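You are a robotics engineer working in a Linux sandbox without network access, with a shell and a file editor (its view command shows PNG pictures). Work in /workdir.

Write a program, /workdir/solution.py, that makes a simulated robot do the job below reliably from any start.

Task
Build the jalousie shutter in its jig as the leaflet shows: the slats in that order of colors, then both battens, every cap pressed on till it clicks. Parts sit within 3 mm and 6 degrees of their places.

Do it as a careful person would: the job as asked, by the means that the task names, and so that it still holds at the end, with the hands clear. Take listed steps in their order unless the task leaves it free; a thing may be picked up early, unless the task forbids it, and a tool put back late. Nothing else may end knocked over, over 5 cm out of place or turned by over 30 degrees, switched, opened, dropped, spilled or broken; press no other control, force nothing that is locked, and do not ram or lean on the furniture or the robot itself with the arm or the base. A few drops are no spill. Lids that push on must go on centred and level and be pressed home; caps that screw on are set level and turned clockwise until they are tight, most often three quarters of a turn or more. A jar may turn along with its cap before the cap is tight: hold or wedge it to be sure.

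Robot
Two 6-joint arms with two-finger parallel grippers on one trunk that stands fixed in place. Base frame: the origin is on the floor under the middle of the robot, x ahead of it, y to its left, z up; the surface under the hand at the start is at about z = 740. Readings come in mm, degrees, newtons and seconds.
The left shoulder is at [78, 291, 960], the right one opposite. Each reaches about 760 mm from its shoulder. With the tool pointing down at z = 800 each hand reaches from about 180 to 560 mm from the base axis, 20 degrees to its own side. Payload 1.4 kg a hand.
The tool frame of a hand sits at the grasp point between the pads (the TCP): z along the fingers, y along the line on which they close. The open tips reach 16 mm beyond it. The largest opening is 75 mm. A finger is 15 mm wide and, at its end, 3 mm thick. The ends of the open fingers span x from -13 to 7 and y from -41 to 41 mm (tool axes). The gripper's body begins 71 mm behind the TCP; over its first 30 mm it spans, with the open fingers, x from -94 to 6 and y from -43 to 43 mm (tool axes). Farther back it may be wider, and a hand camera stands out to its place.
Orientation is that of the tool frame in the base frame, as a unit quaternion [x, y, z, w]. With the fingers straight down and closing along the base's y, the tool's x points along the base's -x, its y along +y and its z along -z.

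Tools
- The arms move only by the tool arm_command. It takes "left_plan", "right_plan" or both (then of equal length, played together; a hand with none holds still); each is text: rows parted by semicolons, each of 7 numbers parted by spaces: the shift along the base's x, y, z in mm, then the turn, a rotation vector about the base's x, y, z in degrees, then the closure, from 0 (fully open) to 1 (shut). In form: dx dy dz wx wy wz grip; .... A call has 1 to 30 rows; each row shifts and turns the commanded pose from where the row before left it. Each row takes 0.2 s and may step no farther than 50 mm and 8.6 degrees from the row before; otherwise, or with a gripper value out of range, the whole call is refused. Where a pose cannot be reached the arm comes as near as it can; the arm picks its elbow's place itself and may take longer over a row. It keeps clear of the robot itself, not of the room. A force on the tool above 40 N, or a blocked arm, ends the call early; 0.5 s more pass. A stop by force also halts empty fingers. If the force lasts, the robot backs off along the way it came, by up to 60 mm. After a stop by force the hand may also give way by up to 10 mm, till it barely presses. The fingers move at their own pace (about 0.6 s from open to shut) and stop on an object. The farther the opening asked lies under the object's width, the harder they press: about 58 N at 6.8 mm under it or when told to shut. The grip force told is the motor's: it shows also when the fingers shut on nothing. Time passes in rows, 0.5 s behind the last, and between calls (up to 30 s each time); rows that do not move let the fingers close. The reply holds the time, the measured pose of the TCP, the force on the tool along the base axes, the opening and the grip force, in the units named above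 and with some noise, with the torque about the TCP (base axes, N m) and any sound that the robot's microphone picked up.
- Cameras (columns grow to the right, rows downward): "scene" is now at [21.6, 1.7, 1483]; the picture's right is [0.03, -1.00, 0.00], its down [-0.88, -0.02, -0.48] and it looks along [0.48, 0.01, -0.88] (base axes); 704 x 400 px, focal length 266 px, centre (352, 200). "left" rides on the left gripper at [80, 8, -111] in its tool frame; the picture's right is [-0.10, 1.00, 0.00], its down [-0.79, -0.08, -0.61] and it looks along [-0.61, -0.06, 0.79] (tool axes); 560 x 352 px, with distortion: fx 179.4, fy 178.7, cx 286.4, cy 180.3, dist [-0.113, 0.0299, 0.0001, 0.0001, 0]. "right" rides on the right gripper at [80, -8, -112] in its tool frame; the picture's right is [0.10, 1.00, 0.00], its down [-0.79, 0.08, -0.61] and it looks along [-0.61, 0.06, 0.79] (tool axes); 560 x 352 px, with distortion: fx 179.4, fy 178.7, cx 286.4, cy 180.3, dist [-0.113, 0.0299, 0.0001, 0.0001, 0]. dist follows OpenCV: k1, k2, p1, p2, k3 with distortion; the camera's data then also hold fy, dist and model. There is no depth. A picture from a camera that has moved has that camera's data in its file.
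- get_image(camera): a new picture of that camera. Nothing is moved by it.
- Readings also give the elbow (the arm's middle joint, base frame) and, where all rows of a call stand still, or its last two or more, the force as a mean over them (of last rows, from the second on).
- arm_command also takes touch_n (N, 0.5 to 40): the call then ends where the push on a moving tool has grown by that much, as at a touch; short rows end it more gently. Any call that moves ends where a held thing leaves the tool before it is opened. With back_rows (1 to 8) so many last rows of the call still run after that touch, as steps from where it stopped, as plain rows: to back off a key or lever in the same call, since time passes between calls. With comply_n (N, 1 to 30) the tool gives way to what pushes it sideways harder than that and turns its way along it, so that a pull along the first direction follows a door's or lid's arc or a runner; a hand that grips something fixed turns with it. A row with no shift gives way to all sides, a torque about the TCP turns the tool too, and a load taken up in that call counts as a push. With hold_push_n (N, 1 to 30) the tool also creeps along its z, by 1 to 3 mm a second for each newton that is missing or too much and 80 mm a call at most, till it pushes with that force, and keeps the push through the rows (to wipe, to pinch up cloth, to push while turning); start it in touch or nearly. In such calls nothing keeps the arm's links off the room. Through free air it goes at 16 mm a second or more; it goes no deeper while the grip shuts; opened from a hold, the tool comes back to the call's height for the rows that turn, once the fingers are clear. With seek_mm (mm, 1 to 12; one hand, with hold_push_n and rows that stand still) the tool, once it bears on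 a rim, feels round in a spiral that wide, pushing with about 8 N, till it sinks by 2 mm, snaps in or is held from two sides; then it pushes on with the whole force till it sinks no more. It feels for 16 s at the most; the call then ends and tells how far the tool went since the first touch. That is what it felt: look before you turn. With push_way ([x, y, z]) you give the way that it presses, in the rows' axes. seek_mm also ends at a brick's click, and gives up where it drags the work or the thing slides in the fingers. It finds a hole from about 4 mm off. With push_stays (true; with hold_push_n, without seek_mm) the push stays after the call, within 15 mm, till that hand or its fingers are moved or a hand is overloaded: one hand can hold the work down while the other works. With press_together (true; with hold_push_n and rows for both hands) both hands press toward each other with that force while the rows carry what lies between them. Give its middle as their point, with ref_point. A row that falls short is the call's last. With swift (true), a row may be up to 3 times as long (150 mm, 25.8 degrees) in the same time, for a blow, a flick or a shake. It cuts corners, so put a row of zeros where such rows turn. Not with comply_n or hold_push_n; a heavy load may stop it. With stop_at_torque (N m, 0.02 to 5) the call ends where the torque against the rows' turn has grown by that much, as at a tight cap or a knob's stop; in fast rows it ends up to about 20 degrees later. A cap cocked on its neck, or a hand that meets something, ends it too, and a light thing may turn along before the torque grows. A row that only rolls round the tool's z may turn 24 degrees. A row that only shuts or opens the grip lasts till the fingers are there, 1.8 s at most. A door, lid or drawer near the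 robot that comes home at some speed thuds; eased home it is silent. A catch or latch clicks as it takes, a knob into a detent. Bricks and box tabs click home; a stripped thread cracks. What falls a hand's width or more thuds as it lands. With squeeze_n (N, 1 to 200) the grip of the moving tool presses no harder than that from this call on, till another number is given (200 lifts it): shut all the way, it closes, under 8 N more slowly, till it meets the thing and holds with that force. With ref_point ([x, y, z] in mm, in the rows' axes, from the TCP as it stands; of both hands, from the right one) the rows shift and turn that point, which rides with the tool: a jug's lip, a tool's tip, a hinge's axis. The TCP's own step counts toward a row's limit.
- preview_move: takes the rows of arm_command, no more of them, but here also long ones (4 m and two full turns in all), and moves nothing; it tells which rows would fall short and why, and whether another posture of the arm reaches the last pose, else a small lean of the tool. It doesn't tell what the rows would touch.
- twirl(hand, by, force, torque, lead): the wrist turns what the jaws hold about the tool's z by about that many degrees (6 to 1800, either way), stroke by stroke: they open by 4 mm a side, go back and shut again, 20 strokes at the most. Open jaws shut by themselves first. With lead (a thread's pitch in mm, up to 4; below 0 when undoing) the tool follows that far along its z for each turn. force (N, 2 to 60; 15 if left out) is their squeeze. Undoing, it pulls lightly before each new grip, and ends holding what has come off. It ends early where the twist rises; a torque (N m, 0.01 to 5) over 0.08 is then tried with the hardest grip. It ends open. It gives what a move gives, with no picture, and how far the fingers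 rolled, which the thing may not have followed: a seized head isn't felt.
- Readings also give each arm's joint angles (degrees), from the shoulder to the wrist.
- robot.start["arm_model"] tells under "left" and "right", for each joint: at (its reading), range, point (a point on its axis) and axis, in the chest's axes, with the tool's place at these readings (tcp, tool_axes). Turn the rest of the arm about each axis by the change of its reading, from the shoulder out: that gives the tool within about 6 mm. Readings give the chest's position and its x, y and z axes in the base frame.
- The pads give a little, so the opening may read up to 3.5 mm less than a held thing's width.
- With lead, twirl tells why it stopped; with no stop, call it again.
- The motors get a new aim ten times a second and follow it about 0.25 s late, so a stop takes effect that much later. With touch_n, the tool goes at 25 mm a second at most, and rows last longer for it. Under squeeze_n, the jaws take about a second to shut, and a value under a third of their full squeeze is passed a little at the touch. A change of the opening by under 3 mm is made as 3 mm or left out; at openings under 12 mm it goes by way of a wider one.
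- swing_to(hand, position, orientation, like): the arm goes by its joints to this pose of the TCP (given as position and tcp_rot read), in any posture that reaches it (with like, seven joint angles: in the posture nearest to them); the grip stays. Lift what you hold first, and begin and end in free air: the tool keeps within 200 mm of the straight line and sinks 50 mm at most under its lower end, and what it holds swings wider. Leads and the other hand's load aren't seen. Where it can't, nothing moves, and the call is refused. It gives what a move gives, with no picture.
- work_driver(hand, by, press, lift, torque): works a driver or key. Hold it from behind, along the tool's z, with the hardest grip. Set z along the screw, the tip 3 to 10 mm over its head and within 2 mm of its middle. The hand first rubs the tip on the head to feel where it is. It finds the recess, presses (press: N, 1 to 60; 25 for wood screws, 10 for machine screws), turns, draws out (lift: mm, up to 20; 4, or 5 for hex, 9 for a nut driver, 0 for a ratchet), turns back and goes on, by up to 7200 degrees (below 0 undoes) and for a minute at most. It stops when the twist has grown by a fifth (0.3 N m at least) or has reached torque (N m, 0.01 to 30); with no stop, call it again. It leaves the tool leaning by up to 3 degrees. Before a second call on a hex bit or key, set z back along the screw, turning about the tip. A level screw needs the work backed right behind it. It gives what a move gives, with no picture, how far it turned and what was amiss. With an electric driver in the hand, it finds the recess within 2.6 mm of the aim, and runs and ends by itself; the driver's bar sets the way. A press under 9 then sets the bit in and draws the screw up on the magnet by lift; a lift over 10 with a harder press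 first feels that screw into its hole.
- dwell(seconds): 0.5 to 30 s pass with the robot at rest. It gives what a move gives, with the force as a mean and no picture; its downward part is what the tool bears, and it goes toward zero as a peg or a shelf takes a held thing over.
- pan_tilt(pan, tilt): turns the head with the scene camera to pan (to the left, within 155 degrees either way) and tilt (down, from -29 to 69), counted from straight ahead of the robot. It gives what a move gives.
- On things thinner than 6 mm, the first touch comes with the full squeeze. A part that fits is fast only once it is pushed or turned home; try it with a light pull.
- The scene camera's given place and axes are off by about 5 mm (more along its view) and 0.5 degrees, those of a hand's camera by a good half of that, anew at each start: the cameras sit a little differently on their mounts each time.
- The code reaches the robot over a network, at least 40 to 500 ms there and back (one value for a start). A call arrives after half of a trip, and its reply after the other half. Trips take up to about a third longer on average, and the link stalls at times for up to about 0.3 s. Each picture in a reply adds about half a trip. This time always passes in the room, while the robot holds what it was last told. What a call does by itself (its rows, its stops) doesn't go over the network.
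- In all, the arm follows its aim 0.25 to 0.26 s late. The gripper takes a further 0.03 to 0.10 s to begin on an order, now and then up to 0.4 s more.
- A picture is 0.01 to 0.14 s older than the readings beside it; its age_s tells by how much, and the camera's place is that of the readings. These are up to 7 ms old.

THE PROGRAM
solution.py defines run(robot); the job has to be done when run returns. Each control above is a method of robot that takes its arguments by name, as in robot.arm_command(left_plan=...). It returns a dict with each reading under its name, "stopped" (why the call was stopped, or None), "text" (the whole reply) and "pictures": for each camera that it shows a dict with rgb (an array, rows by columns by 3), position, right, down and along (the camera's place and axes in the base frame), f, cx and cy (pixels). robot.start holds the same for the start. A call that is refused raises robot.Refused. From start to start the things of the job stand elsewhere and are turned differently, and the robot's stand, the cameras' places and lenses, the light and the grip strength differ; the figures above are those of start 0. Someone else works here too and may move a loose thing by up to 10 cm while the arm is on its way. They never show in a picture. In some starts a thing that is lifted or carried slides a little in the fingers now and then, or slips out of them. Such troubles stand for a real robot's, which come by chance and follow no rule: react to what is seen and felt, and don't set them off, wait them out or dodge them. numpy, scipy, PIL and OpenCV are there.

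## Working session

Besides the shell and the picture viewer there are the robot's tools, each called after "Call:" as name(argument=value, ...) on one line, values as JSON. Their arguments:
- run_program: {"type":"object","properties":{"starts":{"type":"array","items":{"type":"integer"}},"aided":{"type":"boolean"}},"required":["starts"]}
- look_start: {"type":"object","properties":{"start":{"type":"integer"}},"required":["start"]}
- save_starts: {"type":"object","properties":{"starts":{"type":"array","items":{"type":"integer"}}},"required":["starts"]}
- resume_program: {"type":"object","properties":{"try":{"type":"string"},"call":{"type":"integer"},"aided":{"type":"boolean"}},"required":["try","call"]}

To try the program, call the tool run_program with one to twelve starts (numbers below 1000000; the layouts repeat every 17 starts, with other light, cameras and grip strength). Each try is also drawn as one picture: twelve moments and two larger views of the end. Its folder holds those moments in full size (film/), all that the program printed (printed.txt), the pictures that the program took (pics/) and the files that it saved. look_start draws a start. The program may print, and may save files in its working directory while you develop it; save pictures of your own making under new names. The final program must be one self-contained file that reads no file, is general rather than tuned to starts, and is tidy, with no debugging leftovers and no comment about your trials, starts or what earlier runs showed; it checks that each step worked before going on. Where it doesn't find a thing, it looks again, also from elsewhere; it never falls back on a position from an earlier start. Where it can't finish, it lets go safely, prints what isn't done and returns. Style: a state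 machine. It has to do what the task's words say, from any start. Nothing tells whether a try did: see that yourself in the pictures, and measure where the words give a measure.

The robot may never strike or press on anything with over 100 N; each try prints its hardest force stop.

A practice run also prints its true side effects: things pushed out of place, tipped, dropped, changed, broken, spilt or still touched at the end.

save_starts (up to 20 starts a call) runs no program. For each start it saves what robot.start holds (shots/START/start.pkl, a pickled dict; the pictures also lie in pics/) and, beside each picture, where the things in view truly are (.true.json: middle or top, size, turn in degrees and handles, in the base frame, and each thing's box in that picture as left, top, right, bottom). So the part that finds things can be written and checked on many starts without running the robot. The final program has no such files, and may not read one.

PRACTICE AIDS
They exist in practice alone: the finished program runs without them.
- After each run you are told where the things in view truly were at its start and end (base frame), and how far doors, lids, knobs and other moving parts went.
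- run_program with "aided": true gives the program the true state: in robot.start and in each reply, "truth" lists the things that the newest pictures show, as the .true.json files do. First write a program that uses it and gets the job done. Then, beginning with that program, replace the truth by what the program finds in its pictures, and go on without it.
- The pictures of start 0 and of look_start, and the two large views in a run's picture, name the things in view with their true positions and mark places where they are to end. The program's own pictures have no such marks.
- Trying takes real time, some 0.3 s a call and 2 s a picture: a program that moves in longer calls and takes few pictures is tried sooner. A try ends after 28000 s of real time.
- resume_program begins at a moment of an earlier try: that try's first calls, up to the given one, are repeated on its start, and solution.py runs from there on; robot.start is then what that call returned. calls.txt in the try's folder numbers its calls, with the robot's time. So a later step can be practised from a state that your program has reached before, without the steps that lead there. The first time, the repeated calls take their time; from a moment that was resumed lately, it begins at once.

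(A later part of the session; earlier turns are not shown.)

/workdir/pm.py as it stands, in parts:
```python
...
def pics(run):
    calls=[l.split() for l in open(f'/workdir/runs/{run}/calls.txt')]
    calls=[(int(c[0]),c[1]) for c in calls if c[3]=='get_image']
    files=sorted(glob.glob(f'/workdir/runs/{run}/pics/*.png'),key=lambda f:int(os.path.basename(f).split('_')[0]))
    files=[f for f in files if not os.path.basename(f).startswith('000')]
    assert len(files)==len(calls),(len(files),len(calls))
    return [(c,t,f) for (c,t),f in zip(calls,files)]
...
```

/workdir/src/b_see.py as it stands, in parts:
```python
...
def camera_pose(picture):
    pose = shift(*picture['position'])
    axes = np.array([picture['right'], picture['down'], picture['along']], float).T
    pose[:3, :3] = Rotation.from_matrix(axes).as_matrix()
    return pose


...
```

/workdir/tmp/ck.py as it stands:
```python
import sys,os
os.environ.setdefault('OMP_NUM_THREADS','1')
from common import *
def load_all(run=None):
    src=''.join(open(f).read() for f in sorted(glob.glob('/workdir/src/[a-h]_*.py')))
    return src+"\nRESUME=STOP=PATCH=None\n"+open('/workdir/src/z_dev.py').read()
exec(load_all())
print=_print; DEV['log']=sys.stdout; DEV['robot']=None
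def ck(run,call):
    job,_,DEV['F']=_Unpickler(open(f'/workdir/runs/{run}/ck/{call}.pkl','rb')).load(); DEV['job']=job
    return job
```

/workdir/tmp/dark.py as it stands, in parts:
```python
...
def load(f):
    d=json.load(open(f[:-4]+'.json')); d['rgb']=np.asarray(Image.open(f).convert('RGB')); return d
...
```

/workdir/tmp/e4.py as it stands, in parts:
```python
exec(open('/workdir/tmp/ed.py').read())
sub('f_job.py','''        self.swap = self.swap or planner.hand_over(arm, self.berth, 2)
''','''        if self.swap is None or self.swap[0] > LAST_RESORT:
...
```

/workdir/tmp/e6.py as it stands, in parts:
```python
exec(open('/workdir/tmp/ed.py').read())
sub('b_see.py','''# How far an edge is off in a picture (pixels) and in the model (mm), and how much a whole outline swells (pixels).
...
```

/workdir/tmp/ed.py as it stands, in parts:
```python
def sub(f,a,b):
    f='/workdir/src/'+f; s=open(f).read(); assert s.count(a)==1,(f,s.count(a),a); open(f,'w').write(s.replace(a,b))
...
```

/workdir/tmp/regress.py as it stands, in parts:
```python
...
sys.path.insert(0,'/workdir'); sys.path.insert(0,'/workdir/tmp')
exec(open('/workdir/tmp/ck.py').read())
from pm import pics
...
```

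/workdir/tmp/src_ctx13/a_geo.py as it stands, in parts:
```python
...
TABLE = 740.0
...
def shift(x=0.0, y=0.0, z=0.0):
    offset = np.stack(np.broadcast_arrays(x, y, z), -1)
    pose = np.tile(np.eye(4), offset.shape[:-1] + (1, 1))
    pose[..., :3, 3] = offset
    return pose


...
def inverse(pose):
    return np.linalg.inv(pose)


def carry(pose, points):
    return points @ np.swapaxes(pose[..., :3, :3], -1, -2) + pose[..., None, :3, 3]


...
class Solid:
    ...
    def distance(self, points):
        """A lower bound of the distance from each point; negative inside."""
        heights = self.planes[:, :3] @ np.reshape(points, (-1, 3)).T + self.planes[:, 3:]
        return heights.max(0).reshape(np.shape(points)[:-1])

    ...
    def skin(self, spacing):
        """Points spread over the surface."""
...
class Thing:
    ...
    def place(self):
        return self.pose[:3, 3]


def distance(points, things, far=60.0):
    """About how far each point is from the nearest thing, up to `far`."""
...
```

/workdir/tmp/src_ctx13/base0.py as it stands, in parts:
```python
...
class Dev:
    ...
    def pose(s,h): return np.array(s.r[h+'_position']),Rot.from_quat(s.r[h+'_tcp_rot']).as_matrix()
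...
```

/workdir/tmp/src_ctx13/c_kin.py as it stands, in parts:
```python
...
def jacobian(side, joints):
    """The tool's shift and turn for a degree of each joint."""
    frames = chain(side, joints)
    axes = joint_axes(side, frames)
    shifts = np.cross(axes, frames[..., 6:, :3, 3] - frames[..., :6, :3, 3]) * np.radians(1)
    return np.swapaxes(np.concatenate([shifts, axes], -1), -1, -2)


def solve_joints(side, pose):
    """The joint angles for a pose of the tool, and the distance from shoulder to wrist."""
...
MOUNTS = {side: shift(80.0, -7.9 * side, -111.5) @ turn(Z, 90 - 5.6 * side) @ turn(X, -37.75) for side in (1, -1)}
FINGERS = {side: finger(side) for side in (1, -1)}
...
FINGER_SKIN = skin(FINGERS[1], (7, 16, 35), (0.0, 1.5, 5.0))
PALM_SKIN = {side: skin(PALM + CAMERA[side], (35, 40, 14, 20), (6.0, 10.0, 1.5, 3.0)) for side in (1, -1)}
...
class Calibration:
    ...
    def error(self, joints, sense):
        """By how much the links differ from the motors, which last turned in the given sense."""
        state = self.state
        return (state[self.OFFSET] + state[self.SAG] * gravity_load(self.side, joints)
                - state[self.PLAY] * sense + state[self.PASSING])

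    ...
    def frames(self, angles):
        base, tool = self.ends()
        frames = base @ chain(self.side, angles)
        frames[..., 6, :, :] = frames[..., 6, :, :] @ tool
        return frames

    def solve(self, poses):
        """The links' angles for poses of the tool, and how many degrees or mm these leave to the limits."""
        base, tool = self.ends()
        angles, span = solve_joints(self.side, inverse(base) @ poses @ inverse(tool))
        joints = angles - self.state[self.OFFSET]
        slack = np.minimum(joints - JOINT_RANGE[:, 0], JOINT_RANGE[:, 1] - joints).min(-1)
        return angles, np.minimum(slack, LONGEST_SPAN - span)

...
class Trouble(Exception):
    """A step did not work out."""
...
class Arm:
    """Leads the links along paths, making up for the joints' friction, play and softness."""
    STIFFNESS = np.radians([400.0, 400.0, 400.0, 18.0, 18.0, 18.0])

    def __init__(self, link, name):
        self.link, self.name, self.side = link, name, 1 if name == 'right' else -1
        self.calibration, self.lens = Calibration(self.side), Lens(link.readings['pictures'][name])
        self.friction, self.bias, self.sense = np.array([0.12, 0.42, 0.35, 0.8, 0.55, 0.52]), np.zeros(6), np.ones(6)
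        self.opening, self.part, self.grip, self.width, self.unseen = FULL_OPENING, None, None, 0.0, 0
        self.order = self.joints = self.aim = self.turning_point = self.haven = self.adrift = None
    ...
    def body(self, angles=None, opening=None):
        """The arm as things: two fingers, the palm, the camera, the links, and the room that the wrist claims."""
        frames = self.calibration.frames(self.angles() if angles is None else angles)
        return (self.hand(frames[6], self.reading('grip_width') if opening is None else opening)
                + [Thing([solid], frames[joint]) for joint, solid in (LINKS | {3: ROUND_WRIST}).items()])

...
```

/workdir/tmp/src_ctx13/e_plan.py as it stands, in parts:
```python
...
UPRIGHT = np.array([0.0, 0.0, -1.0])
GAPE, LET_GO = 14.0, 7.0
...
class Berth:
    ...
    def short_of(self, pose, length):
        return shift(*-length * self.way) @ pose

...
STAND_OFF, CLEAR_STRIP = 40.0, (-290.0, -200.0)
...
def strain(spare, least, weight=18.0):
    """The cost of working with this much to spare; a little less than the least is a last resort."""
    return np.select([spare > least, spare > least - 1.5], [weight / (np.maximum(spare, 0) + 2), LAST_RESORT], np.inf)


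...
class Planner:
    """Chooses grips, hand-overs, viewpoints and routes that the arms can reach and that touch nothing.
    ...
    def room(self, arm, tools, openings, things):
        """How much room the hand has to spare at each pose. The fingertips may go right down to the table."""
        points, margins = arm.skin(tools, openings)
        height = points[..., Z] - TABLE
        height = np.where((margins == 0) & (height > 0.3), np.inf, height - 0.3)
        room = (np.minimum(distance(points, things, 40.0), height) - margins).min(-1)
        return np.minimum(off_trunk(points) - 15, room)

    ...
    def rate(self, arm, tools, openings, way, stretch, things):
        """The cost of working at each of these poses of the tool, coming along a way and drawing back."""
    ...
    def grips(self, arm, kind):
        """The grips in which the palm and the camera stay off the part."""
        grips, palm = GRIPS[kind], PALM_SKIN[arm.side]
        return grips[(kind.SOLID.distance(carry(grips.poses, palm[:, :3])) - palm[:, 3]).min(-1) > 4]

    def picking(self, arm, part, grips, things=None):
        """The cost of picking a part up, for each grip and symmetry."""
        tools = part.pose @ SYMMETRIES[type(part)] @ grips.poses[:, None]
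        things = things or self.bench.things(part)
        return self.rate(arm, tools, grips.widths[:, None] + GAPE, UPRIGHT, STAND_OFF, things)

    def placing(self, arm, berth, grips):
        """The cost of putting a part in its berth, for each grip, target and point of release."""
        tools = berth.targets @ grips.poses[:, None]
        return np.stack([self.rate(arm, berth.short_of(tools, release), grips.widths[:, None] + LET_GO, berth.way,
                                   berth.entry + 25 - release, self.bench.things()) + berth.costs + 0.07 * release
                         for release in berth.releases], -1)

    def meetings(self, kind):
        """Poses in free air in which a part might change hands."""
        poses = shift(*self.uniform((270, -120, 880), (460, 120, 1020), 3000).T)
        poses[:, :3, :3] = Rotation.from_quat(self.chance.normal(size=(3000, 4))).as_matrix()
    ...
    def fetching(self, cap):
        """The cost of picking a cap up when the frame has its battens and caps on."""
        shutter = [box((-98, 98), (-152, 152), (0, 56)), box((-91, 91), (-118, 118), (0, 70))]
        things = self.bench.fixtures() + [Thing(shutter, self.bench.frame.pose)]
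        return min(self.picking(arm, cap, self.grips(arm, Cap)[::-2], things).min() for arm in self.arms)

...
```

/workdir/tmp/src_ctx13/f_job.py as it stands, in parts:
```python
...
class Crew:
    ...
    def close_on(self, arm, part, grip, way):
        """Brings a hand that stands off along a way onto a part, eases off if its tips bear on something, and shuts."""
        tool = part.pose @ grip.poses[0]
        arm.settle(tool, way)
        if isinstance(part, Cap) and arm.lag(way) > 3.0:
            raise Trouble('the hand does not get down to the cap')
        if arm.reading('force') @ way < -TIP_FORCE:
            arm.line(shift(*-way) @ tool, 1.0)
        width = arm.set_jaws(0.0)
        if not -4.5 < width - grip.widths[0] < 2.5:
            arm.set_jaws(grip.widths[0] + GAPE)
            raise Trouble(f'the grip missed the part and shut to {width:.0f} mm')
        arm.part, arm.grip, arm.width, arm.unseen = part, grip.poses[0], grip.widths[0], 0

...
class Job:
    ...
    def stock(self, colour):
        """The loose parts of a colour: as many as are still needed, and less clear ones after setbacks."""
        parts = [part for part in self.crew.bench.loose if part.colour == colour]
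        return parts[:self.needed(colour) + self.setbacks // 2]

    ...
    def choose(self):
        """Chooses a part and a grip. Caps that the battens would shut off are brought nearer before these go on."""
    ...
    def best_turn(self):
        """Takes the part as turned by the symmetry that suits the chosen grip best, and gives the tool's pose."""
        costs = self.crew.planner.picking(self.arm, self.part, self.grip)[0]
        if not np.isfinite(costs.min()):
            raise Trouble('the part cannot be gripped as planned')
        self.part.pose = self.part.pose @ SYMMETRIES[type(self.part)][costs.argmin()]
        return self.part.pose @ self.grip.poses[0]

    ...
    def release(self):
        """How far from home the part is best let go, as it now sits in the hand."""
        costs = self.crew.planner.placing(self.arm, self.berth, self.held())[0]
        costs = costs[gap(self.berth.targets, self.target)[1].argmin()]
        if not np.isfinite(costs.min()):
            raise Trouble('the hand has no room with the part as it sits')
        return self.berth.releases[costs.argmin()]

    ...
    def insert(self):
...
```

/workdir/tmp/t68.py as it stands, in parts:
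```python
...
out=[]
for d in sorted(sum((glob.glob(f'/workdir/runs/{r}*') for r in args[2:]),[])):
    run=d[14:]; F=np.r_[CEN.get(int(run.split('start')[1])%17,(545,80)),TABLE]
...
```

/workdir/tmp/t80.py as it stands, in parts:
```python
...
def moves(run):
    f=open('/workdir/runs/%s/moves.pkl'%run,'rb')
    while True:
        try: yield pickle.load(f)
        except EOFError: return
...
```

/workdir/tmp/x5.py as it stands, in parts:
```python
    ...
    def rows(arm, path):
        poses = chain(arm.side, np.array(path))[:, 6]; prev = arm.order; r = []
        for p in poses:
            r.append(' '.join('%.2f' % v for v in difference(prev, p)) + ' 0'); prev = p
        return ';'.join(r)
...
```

View /workdir/tmp/z.png

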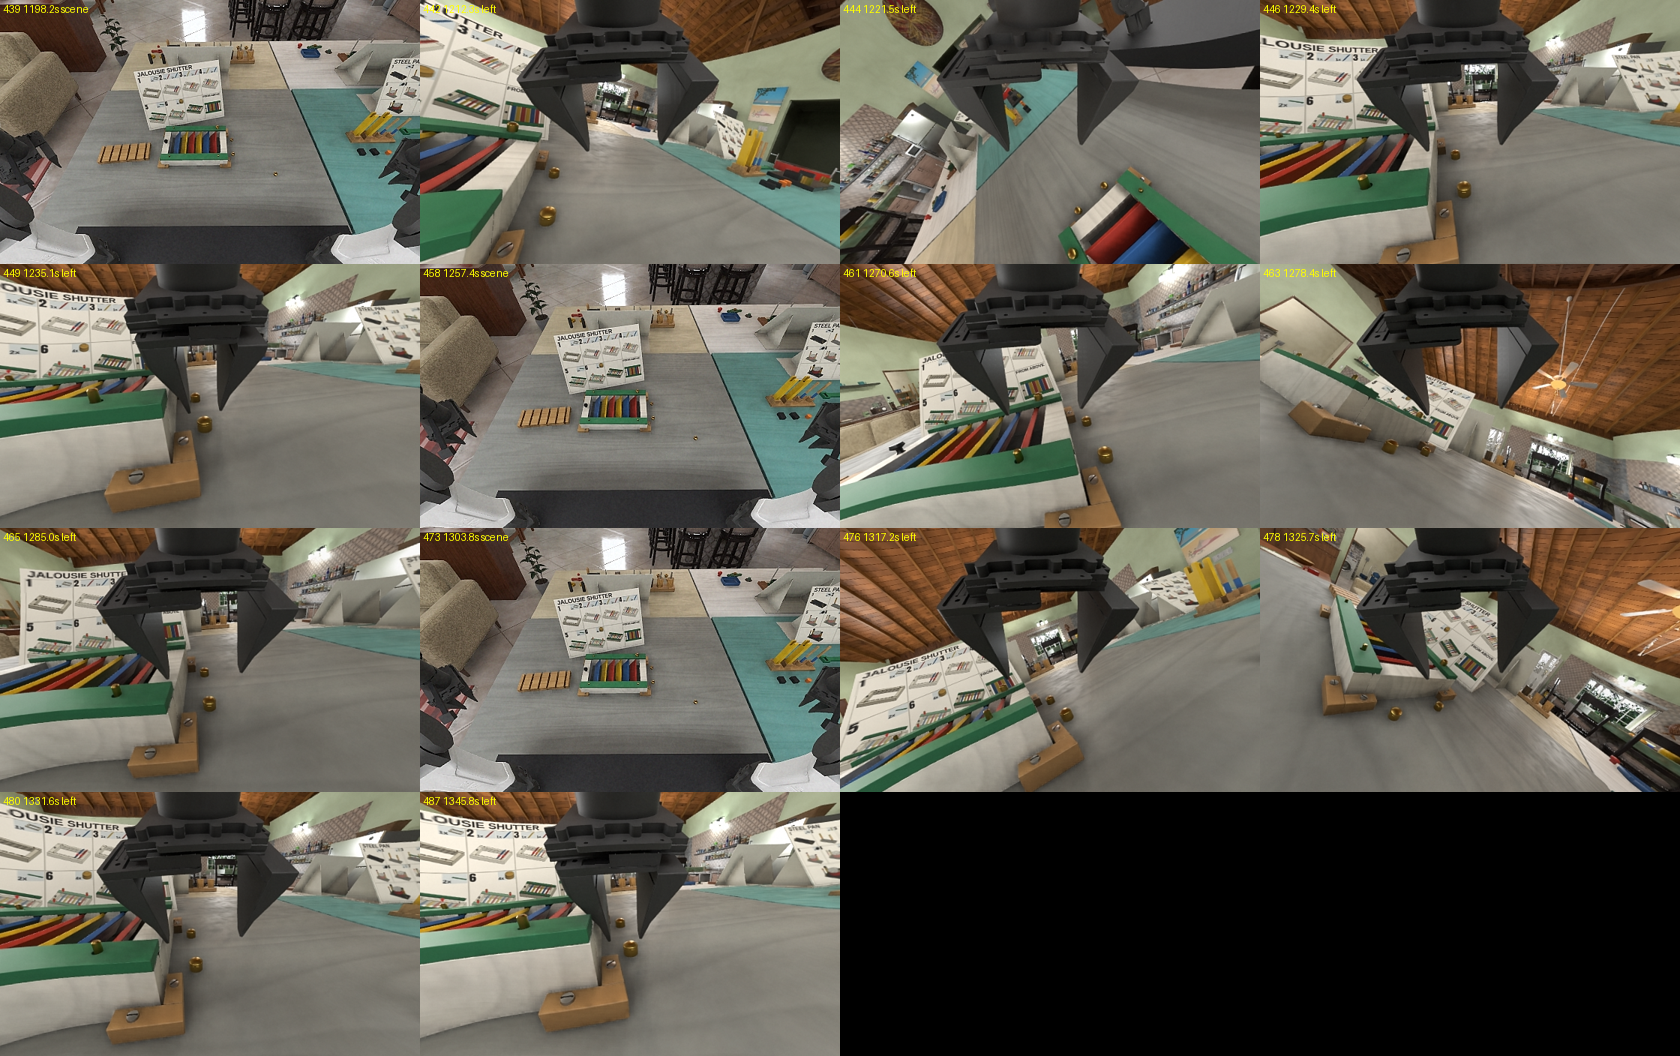

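```bash
cd /workdir && sed -n 172,262p src/a_geo.py; grep -n "FINGER\b\|FINGERS\|PALM\b\|CAMERA\b\|_SKIN\b\|LINKS\|ROUND_WRIST" src/c_kin.py src/a_geo.py | head -30; ls runs/033_start218/ck | sort -n | tr '\n' ' ' | cut -c400-700
```

```text
def distance(points, things, far=60.0):
    """About how far each point is from the nearest thing, up to `far`."""
    flat = np.reshape(points, (-1, 3))
    columns, result = np.ascontiguousarray(flat.T, np.float32), np.full(len(flat), far)
    low, high = columns.min(1, initial=np.inf), columns.max(1, initial=-np.inf)
    for thing in things:
        for solid in thing.solids:
            middle, reach = carry(thing.pose, solid.middle[None])[0], np.abs(thing.pose[:3, :3]) @ solid.extent + far
            if (middle - reach < high).all() and (middle + reach > low).all():
                near = np.flatnonzero((np.abs(columns - middle[:, None].astype(np.float32)) < reach[:, None]).all(0))
                result[near] = np.minimum(result[near], solid.distance(carry(inverse(thing.pose), flat[near])))
    return result.reshape(np.shape(points)[:-1])


# ---------------------------------------------------------------- the kit

FRAME_HALF, FRAME_INSIDE, FRAME_TOP = (98.0, 152.0), (66.7, 122.0), 47.0
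GROOVES, GROOVE_SLANT, GROOVE_WIDTH = -105.0 + 36.0 * np.arange(6), 35.0, 7.8
PINS, PIN_RADIUS, PIN_TOP = grid((82.5, -82.5), (-110.0, 110.0)), 2.8, 64.0
SLAT_HALF = np.array([75.0, 3.5, 23.0])
BATTEN_HALF = np.array([152.0, 15.5, 4.5])
CAP_RADIUS, CAP_HEIGHT = 8.0, 14.0
MOUTH = np.array([[0.0, 0.0, -CAP_HEIGHT / 2]])
SLAT_STANDS, HOLDER_PITCH = 31.0, 40.0
SLAT_COLOURS = ('red', 'yellow', 'blue')


class Frame(Thing):
    """The shutter frame, with its origin on the table, x across its rails and y toward its knob."""

    def __init__(self, pose):
        (xo, yo), (xi, yi), top = FRAME_HALF, FRAME_INSIDE, FRAME_TOP
        solids = [box((s * xi, s * xo), (-yo, yo), (0, top)) for s in (1, -1)]
        solids += [box((-xo, xo), (s * yi, s * yo), (0, top)) for s in (1, -1)]
        solids.append(lathe([(10, top), (10, 65)], y=137.0, facets=8))
        super().__init__(solids, pose, 'white')
        up, slope = (0, 0, 1), np.tan(np.radians(GROOVE_SLANT))
        half = GROOVE_WIDTH / 2 / np.cos(np.radians(GROOVE_SLANT))
        lines = [((-xo, -148, top), (-xo, 148, top), (1, 0, 0), up), ((-xo, -115, 0), (-xo, 115, 0), up, (-1, 0, 0))]
        for s in (1, -1):
            lines += [((-94, s * yo, top), (94, s * yo, top), (0, -s, 0), up),
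                      ((-63, s * yi, top), (63, s * yi, top), (0, s, 0), up),
                      ((-60, s * yi, 0), (60, s * yi, 0), up, (0, -s, 0)),
                      ((s * xi, -115, 0), (s * xi, 115, 0), up, (-s, 0, 0)),
                      ((s * xi, 90, top), (s * xi, 118, top), (s, 0, 0), up)]
            lines += [((s * xi, y + 11, top), (s * xi, y + 24, top), (s, 0, 0), up) for y in GROOVES[:-1]]
            lines += [((s * xi, y + w * half + slope * (top - 8), 8), (s * xi, y + w * half + slope * 10, top - 10),
                       (0, w, 0), (-s, 0, 0)) for y in GROOVES for w in (1, -1)]
        self.marks = np.array([(point, unit(b - a), bright, face) for a, b, bright, face in np.array(lines, float)
                               for point in along(a, b, 6.0 if a[Z] + b[Z] else 18.0)])

    def edges(self, eye):
        facing = (unit(eye - self.marks[:, 0]) * self.marks[:, 3]).sum(1) > 0.12
        return self.marks[facing, :3]


class Jig(Thing):
    def __init__(self, pose):
        corners = [box((x * 72, x * 122), (y * 126, y * 176), (0, 12)) for x, y in grid((1, -1), (1, -1))]
        super().__init__(corners, pose)


class Pin(Thing):
    SOLID = lathe([(PIN_RADIUS, FRAME_TOP), (PIN_RADIUS, PIN_TOP - 0.6), (PIN_RADIUS - 0.6, PIN_TOP)], facets=10)
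    spacing = 1.6

    def __init__(self, pose):
        super().__init__([self.SOLID], pose, 'bronze')

    def edges(self, eye):
        """From afar it is too thin to be measured."""
        return super().edges(eye) if norm(eye) < 380 else np.zeros((0, 3, 3))


class Slat(Thing):
    """Its x runs along its length, y through its thickness and z across its width."""
    SOLID, rounding = box(*zip(-SLAT_HALF, SLAT_HALF)), 1.0

    def __init__(self, pose, colour):
        super().__init__([self.SOLID], pose, colour)

    def stands(self):
        return abs(self.pose[Z, Z]) > 0.9


class Holder(Thing):
    """The piece of the holder that a slat stands in."""
    SOLIDS = [box((-45, 45), (-HOLDER_PITCH / 2, HOLDER_PITCH / 2), (-SLAT_STANDS, 22 - SLAT_STANDS))]

    def __init__(self, slat_pose):
        super().__init__(self.SOLIDS, slat_pose)
src/c_kin.py:91:FINGERS = {side: finger(side) for side in (1, -1)}
src/c_kin.py:92:PALM = [box((-94, 6), (-45, 45), (-101, -63)), lathe([(33, -101), (33, -195)], x=-44.0, facets=8)]
src/c_kin.py:93:CAMERA = {side: camera_body(side) for side in (1, -1)}
src/c_kin.py:94:LINKS = {1: box((-40, 40), (-40, 40), (-30, UPPER_ARM + 30)), 2: box((-60, 35), (-38, 38), (-30, FOREARM + 25)),
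src/c_kin.py:96:ROUND_WRIST = box((-55, WRIST_LINK + 55), (-63, 63), (-60, 85))
src/c_kin.py:97:FINGER_SKIN = skin(FINGERS[1], (7, 16, 35), (0.0, 1.5, 5.0))
src/c_kin.py:98:PALM_SKIN = {side: skin(PALM + CAMERA[side], (35, 40, 14, 20), (6.0, 10.0, 1.5, 3.0)) for side in (1, -1)}
src/c_kin.py:99:LINK_SKIN = {joint: solid.skin(55 if joint == 1 else 32) for joint, solid in LINKS.items()}
src/c_kin.py:284:        fingers = [Thing(FINGERS[side], tool @ shift(y=side * opening / 2)) for side in (1, -1)]
src/c_kin.py:285:        return fingers + [Thing(PALM, tool), Thing(CAMERA[self.side], tool)]
src/c_kin.py:291:                + [Thing([solid], frames[joint]) for joint, solid in (LINKS | {3: ROUND_WRIST}).items()])
src/c_kin.py:295:        jaw = FINGER_SKIN[:, :3] + np.multiply.outer(openings, (0, 0.5, 0))[..., None, :]
src/c_kin.py:296:        palm = PALM_SKIN[self.side]
src/c_kin.py:298:        return np.concatenate(points, -2), np.r_[FINGER_SKIN[:, 3], FINGER_SKIN[:, 3], palm[:, 3]]
07.pkl 311.pkl 330.pkl 336.pkl 338.pkl 341.pkl 349.pkl 353.pkl 364.pkl 370.pkl 372.pkl 375.pkl 379.pkl 387.pkl 391.pkl 408.pkl 409.pkl 413.pkl 414.pkl 422.pkl 429.pkl 432.pkl 437.pkl 450.pkl 451.pkl 454.pkl 459.pkl 468.pkl 473.pkl 490.pkl 497.pkl 501.pkl 505.pkl 513.pkl 518.pkl 523.pkl 524.pkl 527.pk
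```

```bash
cd /workdir && sed -n 1,112p src/c_kin.py
```

```text
# ---------------------------------------------------------------- the arm's shape

UPPER_ARM, FOREARM, WRIST_LINK, ELBOW_BEND = 264.0, 252.24, 74.0, 13.76
TOOL_OFFSET = np.array([44.0, 0.0, 166.3])
JOINT_RANGE = np.array([[-148, 78], [-88, 118], [0, 160], [-88, 88], [10, 170], [-118, 118]], float)
STRAIGHTEST_ELBOW, LONGEST_SPAN = 20.0, 515.0
FULL_OPENING = 75.0


def shoulder(side):
    return np.array([60.0, -300.0 * side, 960.0])


def chain(side, joints):
    """The poses of the six joints and of the tool; `side` is 1 for the right arm and -1 for the left."""
    q = np.moveaxis(joints, -1, 0)
    steps = [shift(*shoulder(side)) @ turn(Z, side * q[0]),
             shift(20.0) @ turn(Y, q[1]),
             shift(z=UPPER_ARM) @ turn(Y, q[2] - ELBOW_BEND),
             shift(z=FOREARM) @ turn(Y, q[3] + ELBOW_BEND - 90),
             shift(WRIST_LINK) @ turn(Z, side * (90 - q[4])),
             turn(X, side * q[5]),
             turn(Y, 90.0) @ shift(*TOOL_OFFSET)]
    return np.stack(list(itertools.accumulate(steps, np.matmul)), -3)


def joint_axes(side, frames):
    return np.stack([frames[..., k, :3, axis] * sign for k, (axis, sign) in
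                     enumerate([(Z, side), (Y, 1), (Y, 1), (Y, 1), (Z, -side), (X, side)])], -2)


def jacobian(side, joints):
    """The tool's shift and turn for a degree of each joint."""
    frames = chain(side, joints)
    axes = joint_axes(side, frames)
    shifts = np.cross(axes, frames[..., 6:, :3, 3] - frames[..., :6, :3, 3]) * np.radians(1)
    return np.swapaxes(np.concatenate([shifts, axes], -1), -1, -2)


def solve_joints(side, pose):
    """The joint angles for a pose of the tool, and the distance from shoulder to wrist."""
    wrist = pose[..., :3, 3] - pose[..., :3, :3] @ TOOL_OFFSET - shoulder(side)
    yaw = bearing(wrist)
    hand = turn(Z, -yaw) @ pose @ turn(Y, -90.0)
    pitch = np.arctan2(-hand[..., Z, X], hand[..., X, X])
    out = np.hypot(wrist[..., X], wrist[..., Y]) - WRIST_LINK * np.cos(pitch) - 20.0
    up = wrist[..., Z] + WRIST_LINK * np.sin(pitch)
    span = np.hypot(out, up)
    bend = np.arccos(np.clip((span ** 2 - UPPER_ARM ** 2 - FOREARM ** 2) / (2 * UPPER_ARM * FOREARM), -1, 1))
    lift = np.degrees(np.arctan2(out, up) - np.arctan2(FOREARM * np.sin(bend), UPPER_ARM + FOREARM * np.cos(bend)))
    elbow = np.degrees(bend) + ELBOW_BEND
    swivel = np.degrees(np.arcsin(np.clip(hand[..., Y, X], -1, 1)))
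    roll = np.degrees(np.arctan2(-hand[..., Y, Z], hand[..., Y, Y]))
    return np.stack([side * yaw, lift, elbow, np.degrees(pitch) - lift - elbow + 90,
                     90 - side * swivel, side * roll], -1), span


def gravity_load(side, joints):
    """Roughly the torque, in N m, that the arm's own weight puts on each joint."""
    frames = chain(side, joints)
    places = frames[..., :3, 3]
    centres = np.stack([(places[..., 1, :] + places[..., 2, :]) / 2, (places[..., 2, :] + places[..., 3, :]) / 2,
                        places[..., 4, :], carry(frames[..., 6, :, :], np.array([[-35.0, 0, -100]]))[..., 0, :]], -2)
    weights = np.array([15.0, 10.0, 7.0, 8.0]) * (np.array([1, 2, 3, 5]) >= np.arange(6)[:, None])
    levers = weights @ centres - weights.sum(1)[:, None] * places[..., :6, :]
    return (np.cross(levers, (0, 0, -0.001)) * joint_axes(side, frames)).sum(-1)


def finger(side):
    """The tip, the shank and the root of a shut finger, in the tool's axes."""
    end, waist = grid((-3, 6), (0, 3.5 * side), (16,)), grid((-20, 6), (0, 6.5 * side), (-6,))
    root = grid((-62, 6), (side, 26 * side), (-58,))
    return [Solid(np.vstack([end, waist])), Solid(np.vstack([waist, root])), box((-90, 6), (0, 26 * side), (-71, -58))]


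def camera_body(side):
    """A hand's camera and its strut, in the tool's axes."""
    strut = [end + grid((-4, 4), (-4, 4), (-4, 4)) for end in ((-15, 0, -140), (84, -8 * side, -126))]
    return [Solid(carry(MOUNTS[side], grid((-11, 11), (-11, 11), (-22, 0)))), Solid(np.vstack(strut))]


def skin(solids, spacings, margins):
    """Rows of a point on these solids and the distance that it has to keep from things."""
    clouds = [solid.skin(spacing) for solid, spacing in zip(solids, spacings)]
    return np.vstack([np.c_[cloud, np.full(len(cloud), margin)] for cloud, margin in zip(clouds, margins)])


MOUNTS = {side: shift(80.0, -7.9 * side, -111.5) @ turn(Z, 90 - 5.6 * side) @ turn(X, -37.75) for side in (1, -1)}
FINGERS = {side: finger(side) for side in (1, -1)}
PALM = [box((-94, 6), (-45, 45), (-101, -63)), lathe([(33, -101), (33, -195)], x=-44.0, facets=8)]
CAMERA = {side: camera_body(side) for side in (1, -1)}
LINKS = {1: box((-40, 40), (-40, 40), (-30, UPPER_ARM + 30)), 2: box((-60, 35), (-38, 38), (-30, FOREARM + 25)),
         3: box((-30, WRIST_LINK + 30), (-38, 38), (-35, 60))}
ROUND_WRIST = box((-55, WRIST_LINK + 55), (-63, 63), (-60, 85))
FINGER_SKIN = skin(FINGERS[1], (7, 16, 35), (0.0, 1.5, 5.0))
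PALM_SKIN = {side: skin(PALM + CAMERA[side], (35, 40, 14, 20), (6.0, 10.0, 1.5, 3.0)) for side in (1, -1)}
LINK_SKIN = {joint: solid.skin(55 if joint == 1 else 32) for joint, solid in LINKS.items()}


class Jaws(Thing):
    """The outline of the wide open gripper, as the camera on it sees it."""

    def __init__(self, side):
        super().__init__([], np.eye(4), 'black')
        jaw = np.array([((6.5, 40.35, 11.6), (6.5, 42.5, -0.55), (0, -1, 0)),
                        ((6.5, 43.45, -9.3), (6.5, 50.15, -25.7), (0, -1, 0)),
                        ((-12.9, 37.15, 5.3), (-35.1, 38.35, -19.4), (0, 1, 0))])
        palm = np.array([((5.7, 9, -63.6), (5.7, 24, -63.6), (0, 0, -1)),
                         ((5.7, -3, -71.4), (5.7, -13, -71.3), (0, 0, -1))])
        lines = np.vstack([jaw, jaw * (1, -1, 1), palm * (1, -side, 1)])
```

```bash
cd /workdir/tmp && cat > t82.py <<'E'
exec(open('/workdir/tmp/ck.py').read())
job=ck('033_start218',450); crew=job.crew; arm=job.arm; F=crew.bench.frame.pose
things=crew.bench.things(job.part)
print([type(t).__name__ for t in things]); print('frame',F[:3,3])
tool=job.part.pose@job.grip.poses[0]
def report(ang,op,label):
    fr=arm.calibration.frames(ang); T=fr[6]
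    print(label,'q',ang.round(),'tcp',carry(inverse(F),T[None,:3,3]).round(1),'z',T[:3,2],'y',T[:3,1])
    names=['finger+','finger-','palm','camera','link1','link2','link3','round']
    for n,b in zip(names,arm.body(ang,op)):
        for k,s in enumerate(b.solids):
            p=carry(b.pose,s.skin(4 if n[0]!='l' else 10))
            ds=[(distance(p,[t],200.),type(t).__name__) for t in things]+[(p[:,2]-TABLE,'table')]
            d,w=min(ds,key=lambda x:x[0].min()); i=d.argmin()
            if d.min()<45: print('   ',n,k,w,'%.1f'%d.min(),'at frame',carry(inverse(F),p[i][None]).round()[0],'tool',carry(inverse(T),p[i][None]).round()[0])
report(arm.calibration.solve(tool)[0],30,'planned')
M=[]
with open('/workdir/runs/033_start218/moves.pkl','rb') as f:
    while True:
        try: M.append(pickle.load(f))
        except EOFError: break
for m in M:
    if 440<=m['call']<=451:
        print(m['call'],'order-joints',(m['orders'][-1]-m['joints']).round(1),'F',m['force'],'joints',m['joints'].round(1))
m=[m for m in M if m['call']==448][0]
report(m['joints']+arm.calibration.error(m['joints'],m['sense']),30,'reached')
print('bias',arm.bias,'friction',arm.friction)
print(ck('033_start218',437).arm.bias)
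E
python3 t82.py
```

```text
['Frame', 'Jig', 'Leaflet', 'Thing', 'Pin', 'Pin', 'Pin', 'Pin', 'Slat', 'Slat', 'Slat', 'Slat', 'Slat', 'Slat', 'Batten', 'Batten', 'Cap', 'Holder', 'Holder', 'Holder', 'Holder', 'Holder', 'Holder', 'Cap', 'Cap']
frame [541.77  79.51 740.  ]
planned q [ 47.  70.  49.  34. 112.  36.] tcp [[ -46.4 -183.5   20.2]] z [ 0.57 -0.05 -0.82] y [ 0.09  1.   -0.  ]
    finger+ 0 table 3.7 at frame [ -40. -166.    4.] tool [ 6. 19. 16.]
    finger+ 1 Batten -3.6 at frame [ -72. -147.   51.] tool [  6.  34. -41.]
    finger+ 2 Batten 8.3 at frame [ -81. -139.   64.] tool [  6.  41. -58.]
    finger- 0 table 3.7 at frame [ -44. -199.    4.] tool [  6. -15.  16.]
    finger- 1 Jig 21.2 at frame [ -63. -197.   32.] tool [  6. -15. -18.]
    finger- 2 Frame 42.1 at frame [ -93. -194.   75.] tool [  6. -15. -71.]
    palm 0 Batten 12.4 at frame [ -83. -135.   68.] tool [  6.  45. -63.]
    link3 0 Pin 40.2 at frame [ -88. -126.  104.] tool [-10.  54. -95.]
440 order-joints [ 0.   0.6 -0.8 -0.1 -0.2 -0.3] F [-3.7  3.   1.5] joints [ 47.   66.   48.3  34.3 111.2  34.7]
441 order-joints [-0.1  0.6 -0.3 -0.2 -0.5 -0.4] F [-0.5 -0.4  2.4] joints [ 47.2  66.9  48.8  32.5 111.5  34.8]
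442 order-joints [-0.   0.2  0.3 -0.6 -0.6 -0.5] F [-1.4  0.   4.3] joints [ 47.   67.8  47.5  33.9 111.8  34.8]
444 order-joints [-0.1 -0.1  0.9  0.6 -1.2 -0.2] F [ 6.3 -7.9  3.3] joints [ 47.2  69.6  48.   30.  112.5  34.3]
445 order-joints [-0.   0.3  0.8  0.8 -1.1 -0.1] F [ 4.  -3.8  6.7] joints [ 47.   68.9  48.6  30.7 111.9  34.4]
446 order-joints [-0.   0.2  1.   1.3 -1.1  0.1] F [0.3 0.5 6.4] joints [ 47.   69.2  48.5  30.4 111.9  34.3]
447 order-joints [ 0.   0.8  0.1  2.4 -1.   0.2] F [ 3.8 -4.8  7. ] joints [ 47.   68.6  49.5  29.7 111.8  34.3]
448 order-joints [-0.   0.8  0.4  2.2 -1.3  0.1] F [-4.1  4.6  8.1] joints [ 47.1  68.9  48.9  30.6 112.2  34.6]
449 order-joints [ 0.1  0.9 -0.9  2.4 -1.   0.6] F [ 2.1 -1.9  5.5] joints [ 47.   68.8  50.1  30.5 111.8  34.1]
450 order-joints [-0.2  1.  -0.8  4.6 -0.2 -0.2] F [-2.1 -2.4 -1.8] joints [ 47.2  68.7  49.9  28.3 111.   34.9]
451 order-joints [-0.1 -0.1 -0.8  0.9 -0.1 -0.3] F [ 1.  -1.1 -3.6] joints [ 47.1  66.4  47.3  37.5 110.8  34.9]
reached q [ 47.  69.  49.  34. 112.  36.] tcp [[ -44.2 -185.4   23.8]] z [ 0.58 -0.06 -0.81] y [ 0.09  1.   -0.01]
    finger+ 0 table 7.1 at frame [ -38. -167.    7.] tool [ 6. 18. 16.]
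    finger+ 1 Batten -2.5 at frame [ -70. -149.   54.] tool [  6.  34. -41.]
    finger+ 2 Batten 11.0 at frame [ -79. -141.   67.] tool [  6.  41. -58.]
    finger- 0 table 7.4 at frame [ -41. -201.    7.] tool [  6. -15.  16.]
    finger- 1 Jig 23.1 at frame [ -61. -199.   35.] tool [  6. -15. -18.]
    finger- 2 Frame 43.6 at frame [ -92. -196.   78.] tool [  6. -15. -71.]
    palm 0 Batten 15.1 at frame [ -81. -136.   71.] tool [  6.  45. -63.]
    link3 0 Pin 42.6 at frame [ -87. -127.  107.] tool [-10.  53. -95.]
bias [ 0.01  0.22  0.09  2.2  -0.45  0.41] friction [0.04 0.38 0.37 0.41 0.73 0.33]
[ 0.05 -0.39  0.31 -0.63 -0.17  0.25]
```

```bash
cd /workdir/tmp && grep -n "def skin" -A16 ../src/a_geo.py; sed -n 262,345p ../src/e_plan.py; cat > t83.py <<'E'
exec(open('/workdir/tmp/ck.py').read())
import re
print(len(FINGER_SKIN),len(PALM_SKIN[1]),[len(s.skin(k)) for s,k in zip(FINGERS[1],(7,16,35))],[len(FINGERS[1][1].skin(k)) for k in (10,8,7,6,5)])
dense=FINGERS[1][1].skin(2); rows=[]
for d in sorted(glob.glob('/workdir/runs/033_*')):
    run=d.split('/')[-1]
    for l in open(d+'/dev.txt'):
        m=re.match(r'\[(\d+) .*STATE (\w+) (.*)',l)
        if not m or m[2] not in('carry','insert','press'): continue
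        job=ck(run,m[1]); arm=job.arm
        if arm.part is None: continue
        things=job.crew.bench.things()
        if m[2]=='carry':
            if prev!='pick': prev=m[2]; continue
        if m[2]=='carry': tool=shift(z=-STAND_OFF)@arm.tool(); op=arm.width+GAPE
        else:
            try: tool=job.berth.short_of(job.target,job.release())@arm.grip; op=arm.width+LET_GO
            except Trouble: continue
        p=dense+(0,op/2,0); p=carry(tool,np.vstack([p,p*(1,-1,1)]))
        rows.append((distance(p,things).min(),job.crew.planner.room(arm,tool[None],np.array([op]),things)[0],run,m[1],m[2],m[3]))
        prev='pick'
    prev='pick'
print(len(rows))
for r in sorted(rows)[:25]: print('%.1f %.1f'%r[:2],r[2:])
E
sed -i "s/^for d in sorted/prev='pick'\nfor d in sorted/" t83.py; timeout 570 python3 t83.py
```

```text
132:    def skin(self, spacing):
133-        """Points spread over the surface."""
134-        points = [self.corners]
135-        for triangle in self.triangles:
136-            count = int(norm(triangle - np.roll(triangle, 1, 0)).max() / spacing * 2) + 1
137-            shares = np.array([(i, j, count - i - j) for i in range(count + 1) for j in range(count + 1 - i)])
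138-            points.append(shares @ triangle / count)
139-        points = np.vstack(points)
140-        first = np.unique((points / spacing).round(), axis=0, return_index=True)[1]
141-        return points[np.union1d(first, np.arange(len(self.corners)))]
142-
143-
144-def along(a, b, spacing):
145-    count = max(1, int(norm(b - a) / spacing + 0.5))
146-    return a + (b - a) * (np.arange(count)[:, None] + 0.5) / count
147-
148-
    def free_spots(self, tilts=(0, -7, 7)):
        """Places on the table, before the frame, where a cap can be put down."""
        spots = self.bench.frame.pose @ shift(*grid((-265, -195), np.arange(-180, 181, 90), (CAP_HEIGHT / 2,)).T)
        return [Berth('the table', Cap, 'brass', spot, tilts=tilts)
                for spot in spots[distance(spots[:, :3, 3], self.bench.things()) > 45]]

    def relays(self, berth):
        """Free spots from which a cap can go straight to its berth, and what that costs."""
        if berth not in self.spots:
            grips = [self.onward(arm, berth, self.grips(arm, Cap), 0).shortlist(8, self.chance) for arm in self.arms]
            costs = {spot: min((self.picking(arm, Cap(spot.home), some).min(1) + some.costs).min(initial=np.inf)
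                               for arm, some in zip(self.arms, grips)) for spot in self.free_spots()}
            self.spots[berth] = [(spot, costs[spot] + RELAY_COST) for spot in sorted(costs, key=costs.get)
                                 if np.isfinite(costs[spot])]
        return self.spots[berth]

    def onward(self, arm, berth, grips, swaps):
        """Adds to these grips the cost of bringing a part to its berth, changing grips at most so often."""
        if not len(grips):
            return grips
        direct = grips.plus(self.placing(arm, berth, grips).min((1, 2)))
        if not swaps:
            return direct
        few = grips.shortlist(5 if berth.kind is Cap else 30, self.chance)
        if berth.kind is Cap:
            costs = [self.placing(arm, spot, few).min((1, 2)) + cost for spot, cost in self.relays(berth)[:8]]
            return direct + few.plus(np.min(costs + [np.full(len(few), np.inf)], 0))
        takes = self.takes(self.other(arm), berth, swaps - 1)
        costs = self.swapping(arm, berth.kind, few, takes, self.meetings(berth.kind))
        return direct + few.plus(np.array([each.min(initial=np.inf) for each in costs]))

    def first_grip(self, parts, berth):
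        """The part to pick up for a berth, the arm and the grip; None if it cannot be done."""
        picks, options = [], []
        for part, arm in itertools.product(parts, self.arms):
            grips = self.grips(arm, berth.kind)
            picks.append((part, arm, grips.plus(self.picking(arm, part, grips).min(1))))
        for swaps, good_enough in enumerate((5.5, LAST_RESORT, np.inf)):
            for part, arm, grips in picks:
                grips = self.without(part).onward(arm, berth, grips, swaps)
                if len(grips):
                    options.append((grips.costs.min(), part, arm, grips[grips.costs.argmin()]))
            options.sort(key=lambda option: option[0])
            if options and options[0][0] < good_enough:
                return options[0][1:]
        return None

    def errand(self, caps, limit=np.inf):
        """A free spot, and the cap, the arm and the grip to bring one of these there; None if that costs too much.

        A cap that has fallen over is put down as nearly upright as the hand can turn it.
        """
        options = []
        for cap, arm in itertools.product(caps, self.arms):
            grips = self.grips(arm, Cap) if cap.stands() else ALL_ROUND
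            grips = grips.plus(self.picking(arm, cap, grips).min(1) - grips.costs)
            spots = self.free_spots() if cap.stands() else self.free_spots((0, -15, 15, -30, 30, -90, 90))
            for spot in spots if len(grips) and grips.costs.min() < limit else []:
                costs = grips.costs + self.placing(arm, spot, grips).min((1, 2))
                options.append((costs.min(), spot, cap, arm, grips[costs.argmin()]))
        best = min(options, key=lambda option: option[0], default=(np.inf,))
        return best[1:] if np.isfinite(best[0]) else None

    def fetching(self, cap):
        """The cost of picking a cap up when the frame has its battens and caps on."""
        shutter = [box((-98, 98), (-152, 152), (0, 56)), box((-91, 91), (-118, 118), (0, 70))]
        things = self.bench.fixtures() + [Thing(shutter, self.bench.frame.pose)]
        return min(self.picking(arm, cap, self.grips(arm, Cap)[::-2], things).min() for arm in self.arms)

    def raking(self, arm, cap, batten, grips, least_room):
        """Ways to draw a cap nearer with a batten's side: the cost, the grip, the batten's last pose and the stroke."""
        toward, things = cap.place() - shoulder(arm.side), self.bench.things(batten, cap)
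        turned, afterward = grips.under(HALF_TURNS), {}
        for side, angle, dip, reach in grid((1, -1), np.arange(16, 57, 4), (3, 7, 12, 18, 24), RAKED_TO):
            end = shift(26 - 0.55 * dip, -side * (BATTEN_HALF[Y] + CAP_RADIUS), BATTEN_HALF[Z] - CAP_HEIGHT / 2 - 1)
            touching = (shift(*cap.place()) @ turn(Z, side * angle + bearing(toward)) @ end
                        @ turn(Y, dip) @ shift(-BATTEN_HALF[X]))
            way, length = side * touching[:3, Y], max(norm(toward[:2]) - reach, 20) / np.sin(np.radians(angle))
            poses = shift(*np.outer(way, np.linspace(-RUN_UP, length, 8))) @ touching
            room = min(distance(carry(poses, PART_SKIN[Batten]), things).min(),
                       distance(cap.place() + np.outer(np.linspace(0, length, 5), way), things).min() - 20)
            if room < least_room:
                continue
            tools = poses[[0, -1], None] @ turned.poses
95 90 [35, 48, 12] [108, 147, 186, 267, 391]
402
-4.1 -5.6 ('033_start213', '647', 'carry', 'cap 4 right')
-1.6 0.3 ('033_start220', '85', 'insert', 'slat 1 right')
-1.1 1.8 ('033_start216', '82', 'insert', 'slat 1 right')
-1.0 2.1 ('033_start215', '67', 'insert', 'slat 1 left')
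-0.9 2.0 ('033_start212', '101', 'insert', 'slat 1 right')
-0.8 -8.9 ('033_start213', '877', 'carry', 'cap 4 right')
-0.7 2.2 ('033_start219', '79', 'insert', 'slat 1 right')
-0.7 0.4 ('033_start228', '411', 'insert', 'the far batten right')
-0.6 -5.5 ('033_start213', '634', 'carry', 'cap 4 right')
-0.5 0.8 ('033_start224', '70', 'insert', 'slat 1 left')
-0.5 2.5 ('033_start228', '84', 'insert', 'slat 1 right')
-0.3 3.6 ('033_start220', '209', 'insert', 'slat 4 left')
-0.3 1.3 ('033_start213', '83', 'insert', 'slat 1 right')
-0.2 0.8 ('033_start214', '85', 'insert', 'slat 1 left')
-0.1 4.4 ('033_start213', '279', 'insert', 'slat 5 right')
-0.1 0.6 ('033_start225', '74', 'insert', 'slat 1 left')
0.1 0.9 ('033_start218', '74', 'insert', 'slat 1 left')
0.2 4.5 ('033_start216', '189', 'insert', 'slat 4 left')
0.6 -0.3 ('033_start213', '358', 'insert', 'the far batten right')
1.1 4.7 ('033_start219', '214', 'insert', 'slat 5 left')
1.5 0.7 ('033_start219', '317', 'insert', 'the far batten right')
1.7 0.2 ('033_start224', '288', 'insert', 'the far batten left')
1.9 3.6 ('033_start217', '150', 'insert', 'slat 3 left')
1.9 3.1 ('033_start212', '177', 'insert', 'slat 3 left')
2.0 0.6 ('033_start225', '278', 'insert', 'the far batten right')
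```

```bash
cd /workdir && python3 - <<'E'
exec(open('/workdir/tmp/ed.py').read())
sub('c_kin.py',"""PALM_SKIN = {side""","""SHANK_SKIN = FINGERS[1][1].skin(6)
PALM_SKIN = {side""")
sub('e_plan.py','''        things = things or self.bench.things(part)
        return self.rate(arm, tools, grips.widths[:, None] + GAPE, UPRIGHT, STAND_OFF, things)
''','''        things = things or self.bench.things(part)
        costs = self.rate(arm, tools, grips.widths[:, None] + GAPE, UPRIGHT, STAND_OFF, things)
        for row, poses, width in zip(costs, tools, grips.widths):
            free = np.isfinite(row)
            row[free] += strain(self.shank_room(poses[free], width + GAPE, things), 2.0, 0.0)
        return costs

    @staticmethod
    def shank_room(tools, opening, things):
        """How far the fingers' shanks keep from things, checked finely enough to catch a batten's corner."""
        shank = SHANK_SKIN + (0, opening / 2, 0)
        return distance(carry(tools, np.vstack([shank, shank * (1, -1, 1)])), things, 5.0).min(-1)
''')
sub('f_job.py',"""            raise Trouble('the hand does not get down to the cap')""","""            arm.bias = np.zeros(6)
            raise Trouble('the hand does not get down to the cap')""")
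E
cd tmp && cat > t84.py <<'E'
exec(open('/workdir/tmp/ck.py').read())
sys.path.insert(0,'/workdir')
from pm import pics
import json
for c,t,f in pics('042_start269'):
    if c in (446,449,465,480,487):
        p=json.load(open(f[:-4]+'.json')); T=camera_pose(p)@inverse(MOUNTS[-1]); q,span=solve_joints(-1,T)
        J=jacobian(-1,q); J[:3]/=np.radians(1000); J[3:]/=1
        print(c,'q',q.round(),'span %.0f'%span,'z',T[:3,2],'y',T[:3,1],'N per Nm',np.abs(np.linalg.inv(J.T)[:3]).max(0).round())
fine=Planner.shank_room
for name,fn in (('old',lambda tools,o,t:np.full(len(tools),5.)),('new',fine)):
    Planner.shank_room=staticmethod(fn)
    for call in (285,341,375,432,501):
        job=ck('033_start218',call); t0=time.time(); job.choose(); pl=job.crew.planner
        msg=''
        if job.berth.kind is Batten or call==285: msg=[round(pl.fetching(c),1) for c in job.stock('brass')]
        tool=job.best_turn()
        print(name,call,job.berth.name,job.arm.name,type(job.part).__name__,carry(inverse(job.crew.bench.frame.pose),job.part.place()[None]).round(),'cost',job.grip.costs,'z',tool[:3,2],'y',tool[:3,1],'shank %.1f'%fine(tool[None],job.grip.widths[0]+GAPE,job.crew.bench.things(job.part))[0],msg,'%.0fs'%(time.time()-t0))
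E
timeout 570 python3 t84.py
```

```text
446 q [ 47.  65.  45.  38. 112.  35.] span 497 z [ 0.6  -0.11 -0.79] y [ 0.13  0.99 -0.04] N per Nm [ 1.  5. 11.  6.  1.  1.]
449 q [ 47.  67.  48.  33. 111.  35.] span 493 z [ 0.59 -0.11 -0.8 ] y [ 0.13  0.99 -0.04] N per Nm [ 1.  5. 10.  5.  1.  1.]
465 q [ 48.  69.  38.  47. 114.  42.] span 505 z [ 0.57 -0.03 -0.82] y [ 0.01  1.   -0.02] N per Nm [ 1.  7. 14.  8.  1.  1.]
480 q [ 47.  67.  44.  39. 109.  38.] span 498 z [ 0.56 -0.12 -0.82] y [ 0.1   0.99 -0.08] N per Nm [ 1.  6. 11.  6.  1.  1.]
487 q [ 47.  67.  48.  35. 112.  35.] span 493 z [ 0.58 -0.07 -0.81] y [ 0.1   0.99 -0.02] N per Nm [ 1.  5. 10.  5.  1.  1.]
old 285 the far batten right Batten [[  41. -226.    5.]] cost [9.24] z [ 0.64 -0.   -0.77] y [0.01 1.   0.  ] shank 5.0 [np.float64(0.9), np.float64(0.6), np.float64(0.7), np.float64(0.8)] 2s
old 341 the near batten right Batten [[ -62. -312.    5.]] cost [2.64] z [ 0.53 -0.01 -0.85] y [0.02 1.   0.  ] shank 5.0 [np.float64(0.6), np.float64(0.9), np.float64(0.7), np.float64(0.8)] 1s
old 375 cap 1 right Cap [[ -11. -393.    7.]] cost [3.13] z [ 0.54 -0.45 -0.71] y [0.64 0.77 0.  ] shank 5.0  2s
old 432 cap 2 left Cap [[ -43. -184.    7.]] cost [3.58] z [ 0.57 -0.05 -0.82] y [0.09 1.   0.  ] shank -1.9  1s
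old 501 cap 3 right Cap [[  46. -184.    7.]] cost [2.58] z [ 0.37  0.44 -0.82] y [-0.77  0.64  0.  ] shank 5.0  0s
new 285 the far batten right Batten [[  41. -226.    5.]] cost [9.24] z [ 0.64 -0.   -0.77] y [0.01 1.   0.  ] shank 5.0 [np.float64(0.9), np.float64(0.6), np.float64(0.7), np.float64(0.8)] 3s
new 341 the near batten right Batten [[ -62. -312.    5.]] cost [2.64] z [ 0.53 -0.01 -0.85] y [0.02 1.   0.  ] shank 5.0 [np.float64(0.6), np.float64(0.9), np.float64(0.7), np.float64(0.8)] 1s
new 375 cap 1 right Cap [[ -11. -393.    7.]] cost [3.13] z [ 0.54 -0.45 -0.71] y [0.64 0.77 0.  ] shank 5.0  2s
new 432 cap 2 left Cap [[-149. -366.    7.]] cost [3.71] z [ 0.32 -0.68 -0.66] y [0.91 0.42 0.  ] shank 5.0  1s
new 501 cap 3 right Cap [[  46. -184.    7.]] cost [2.58] z [ 0.37  0.44 -0.82] y [-0.77  0.64  0.  ] shank 5.0  1s
```

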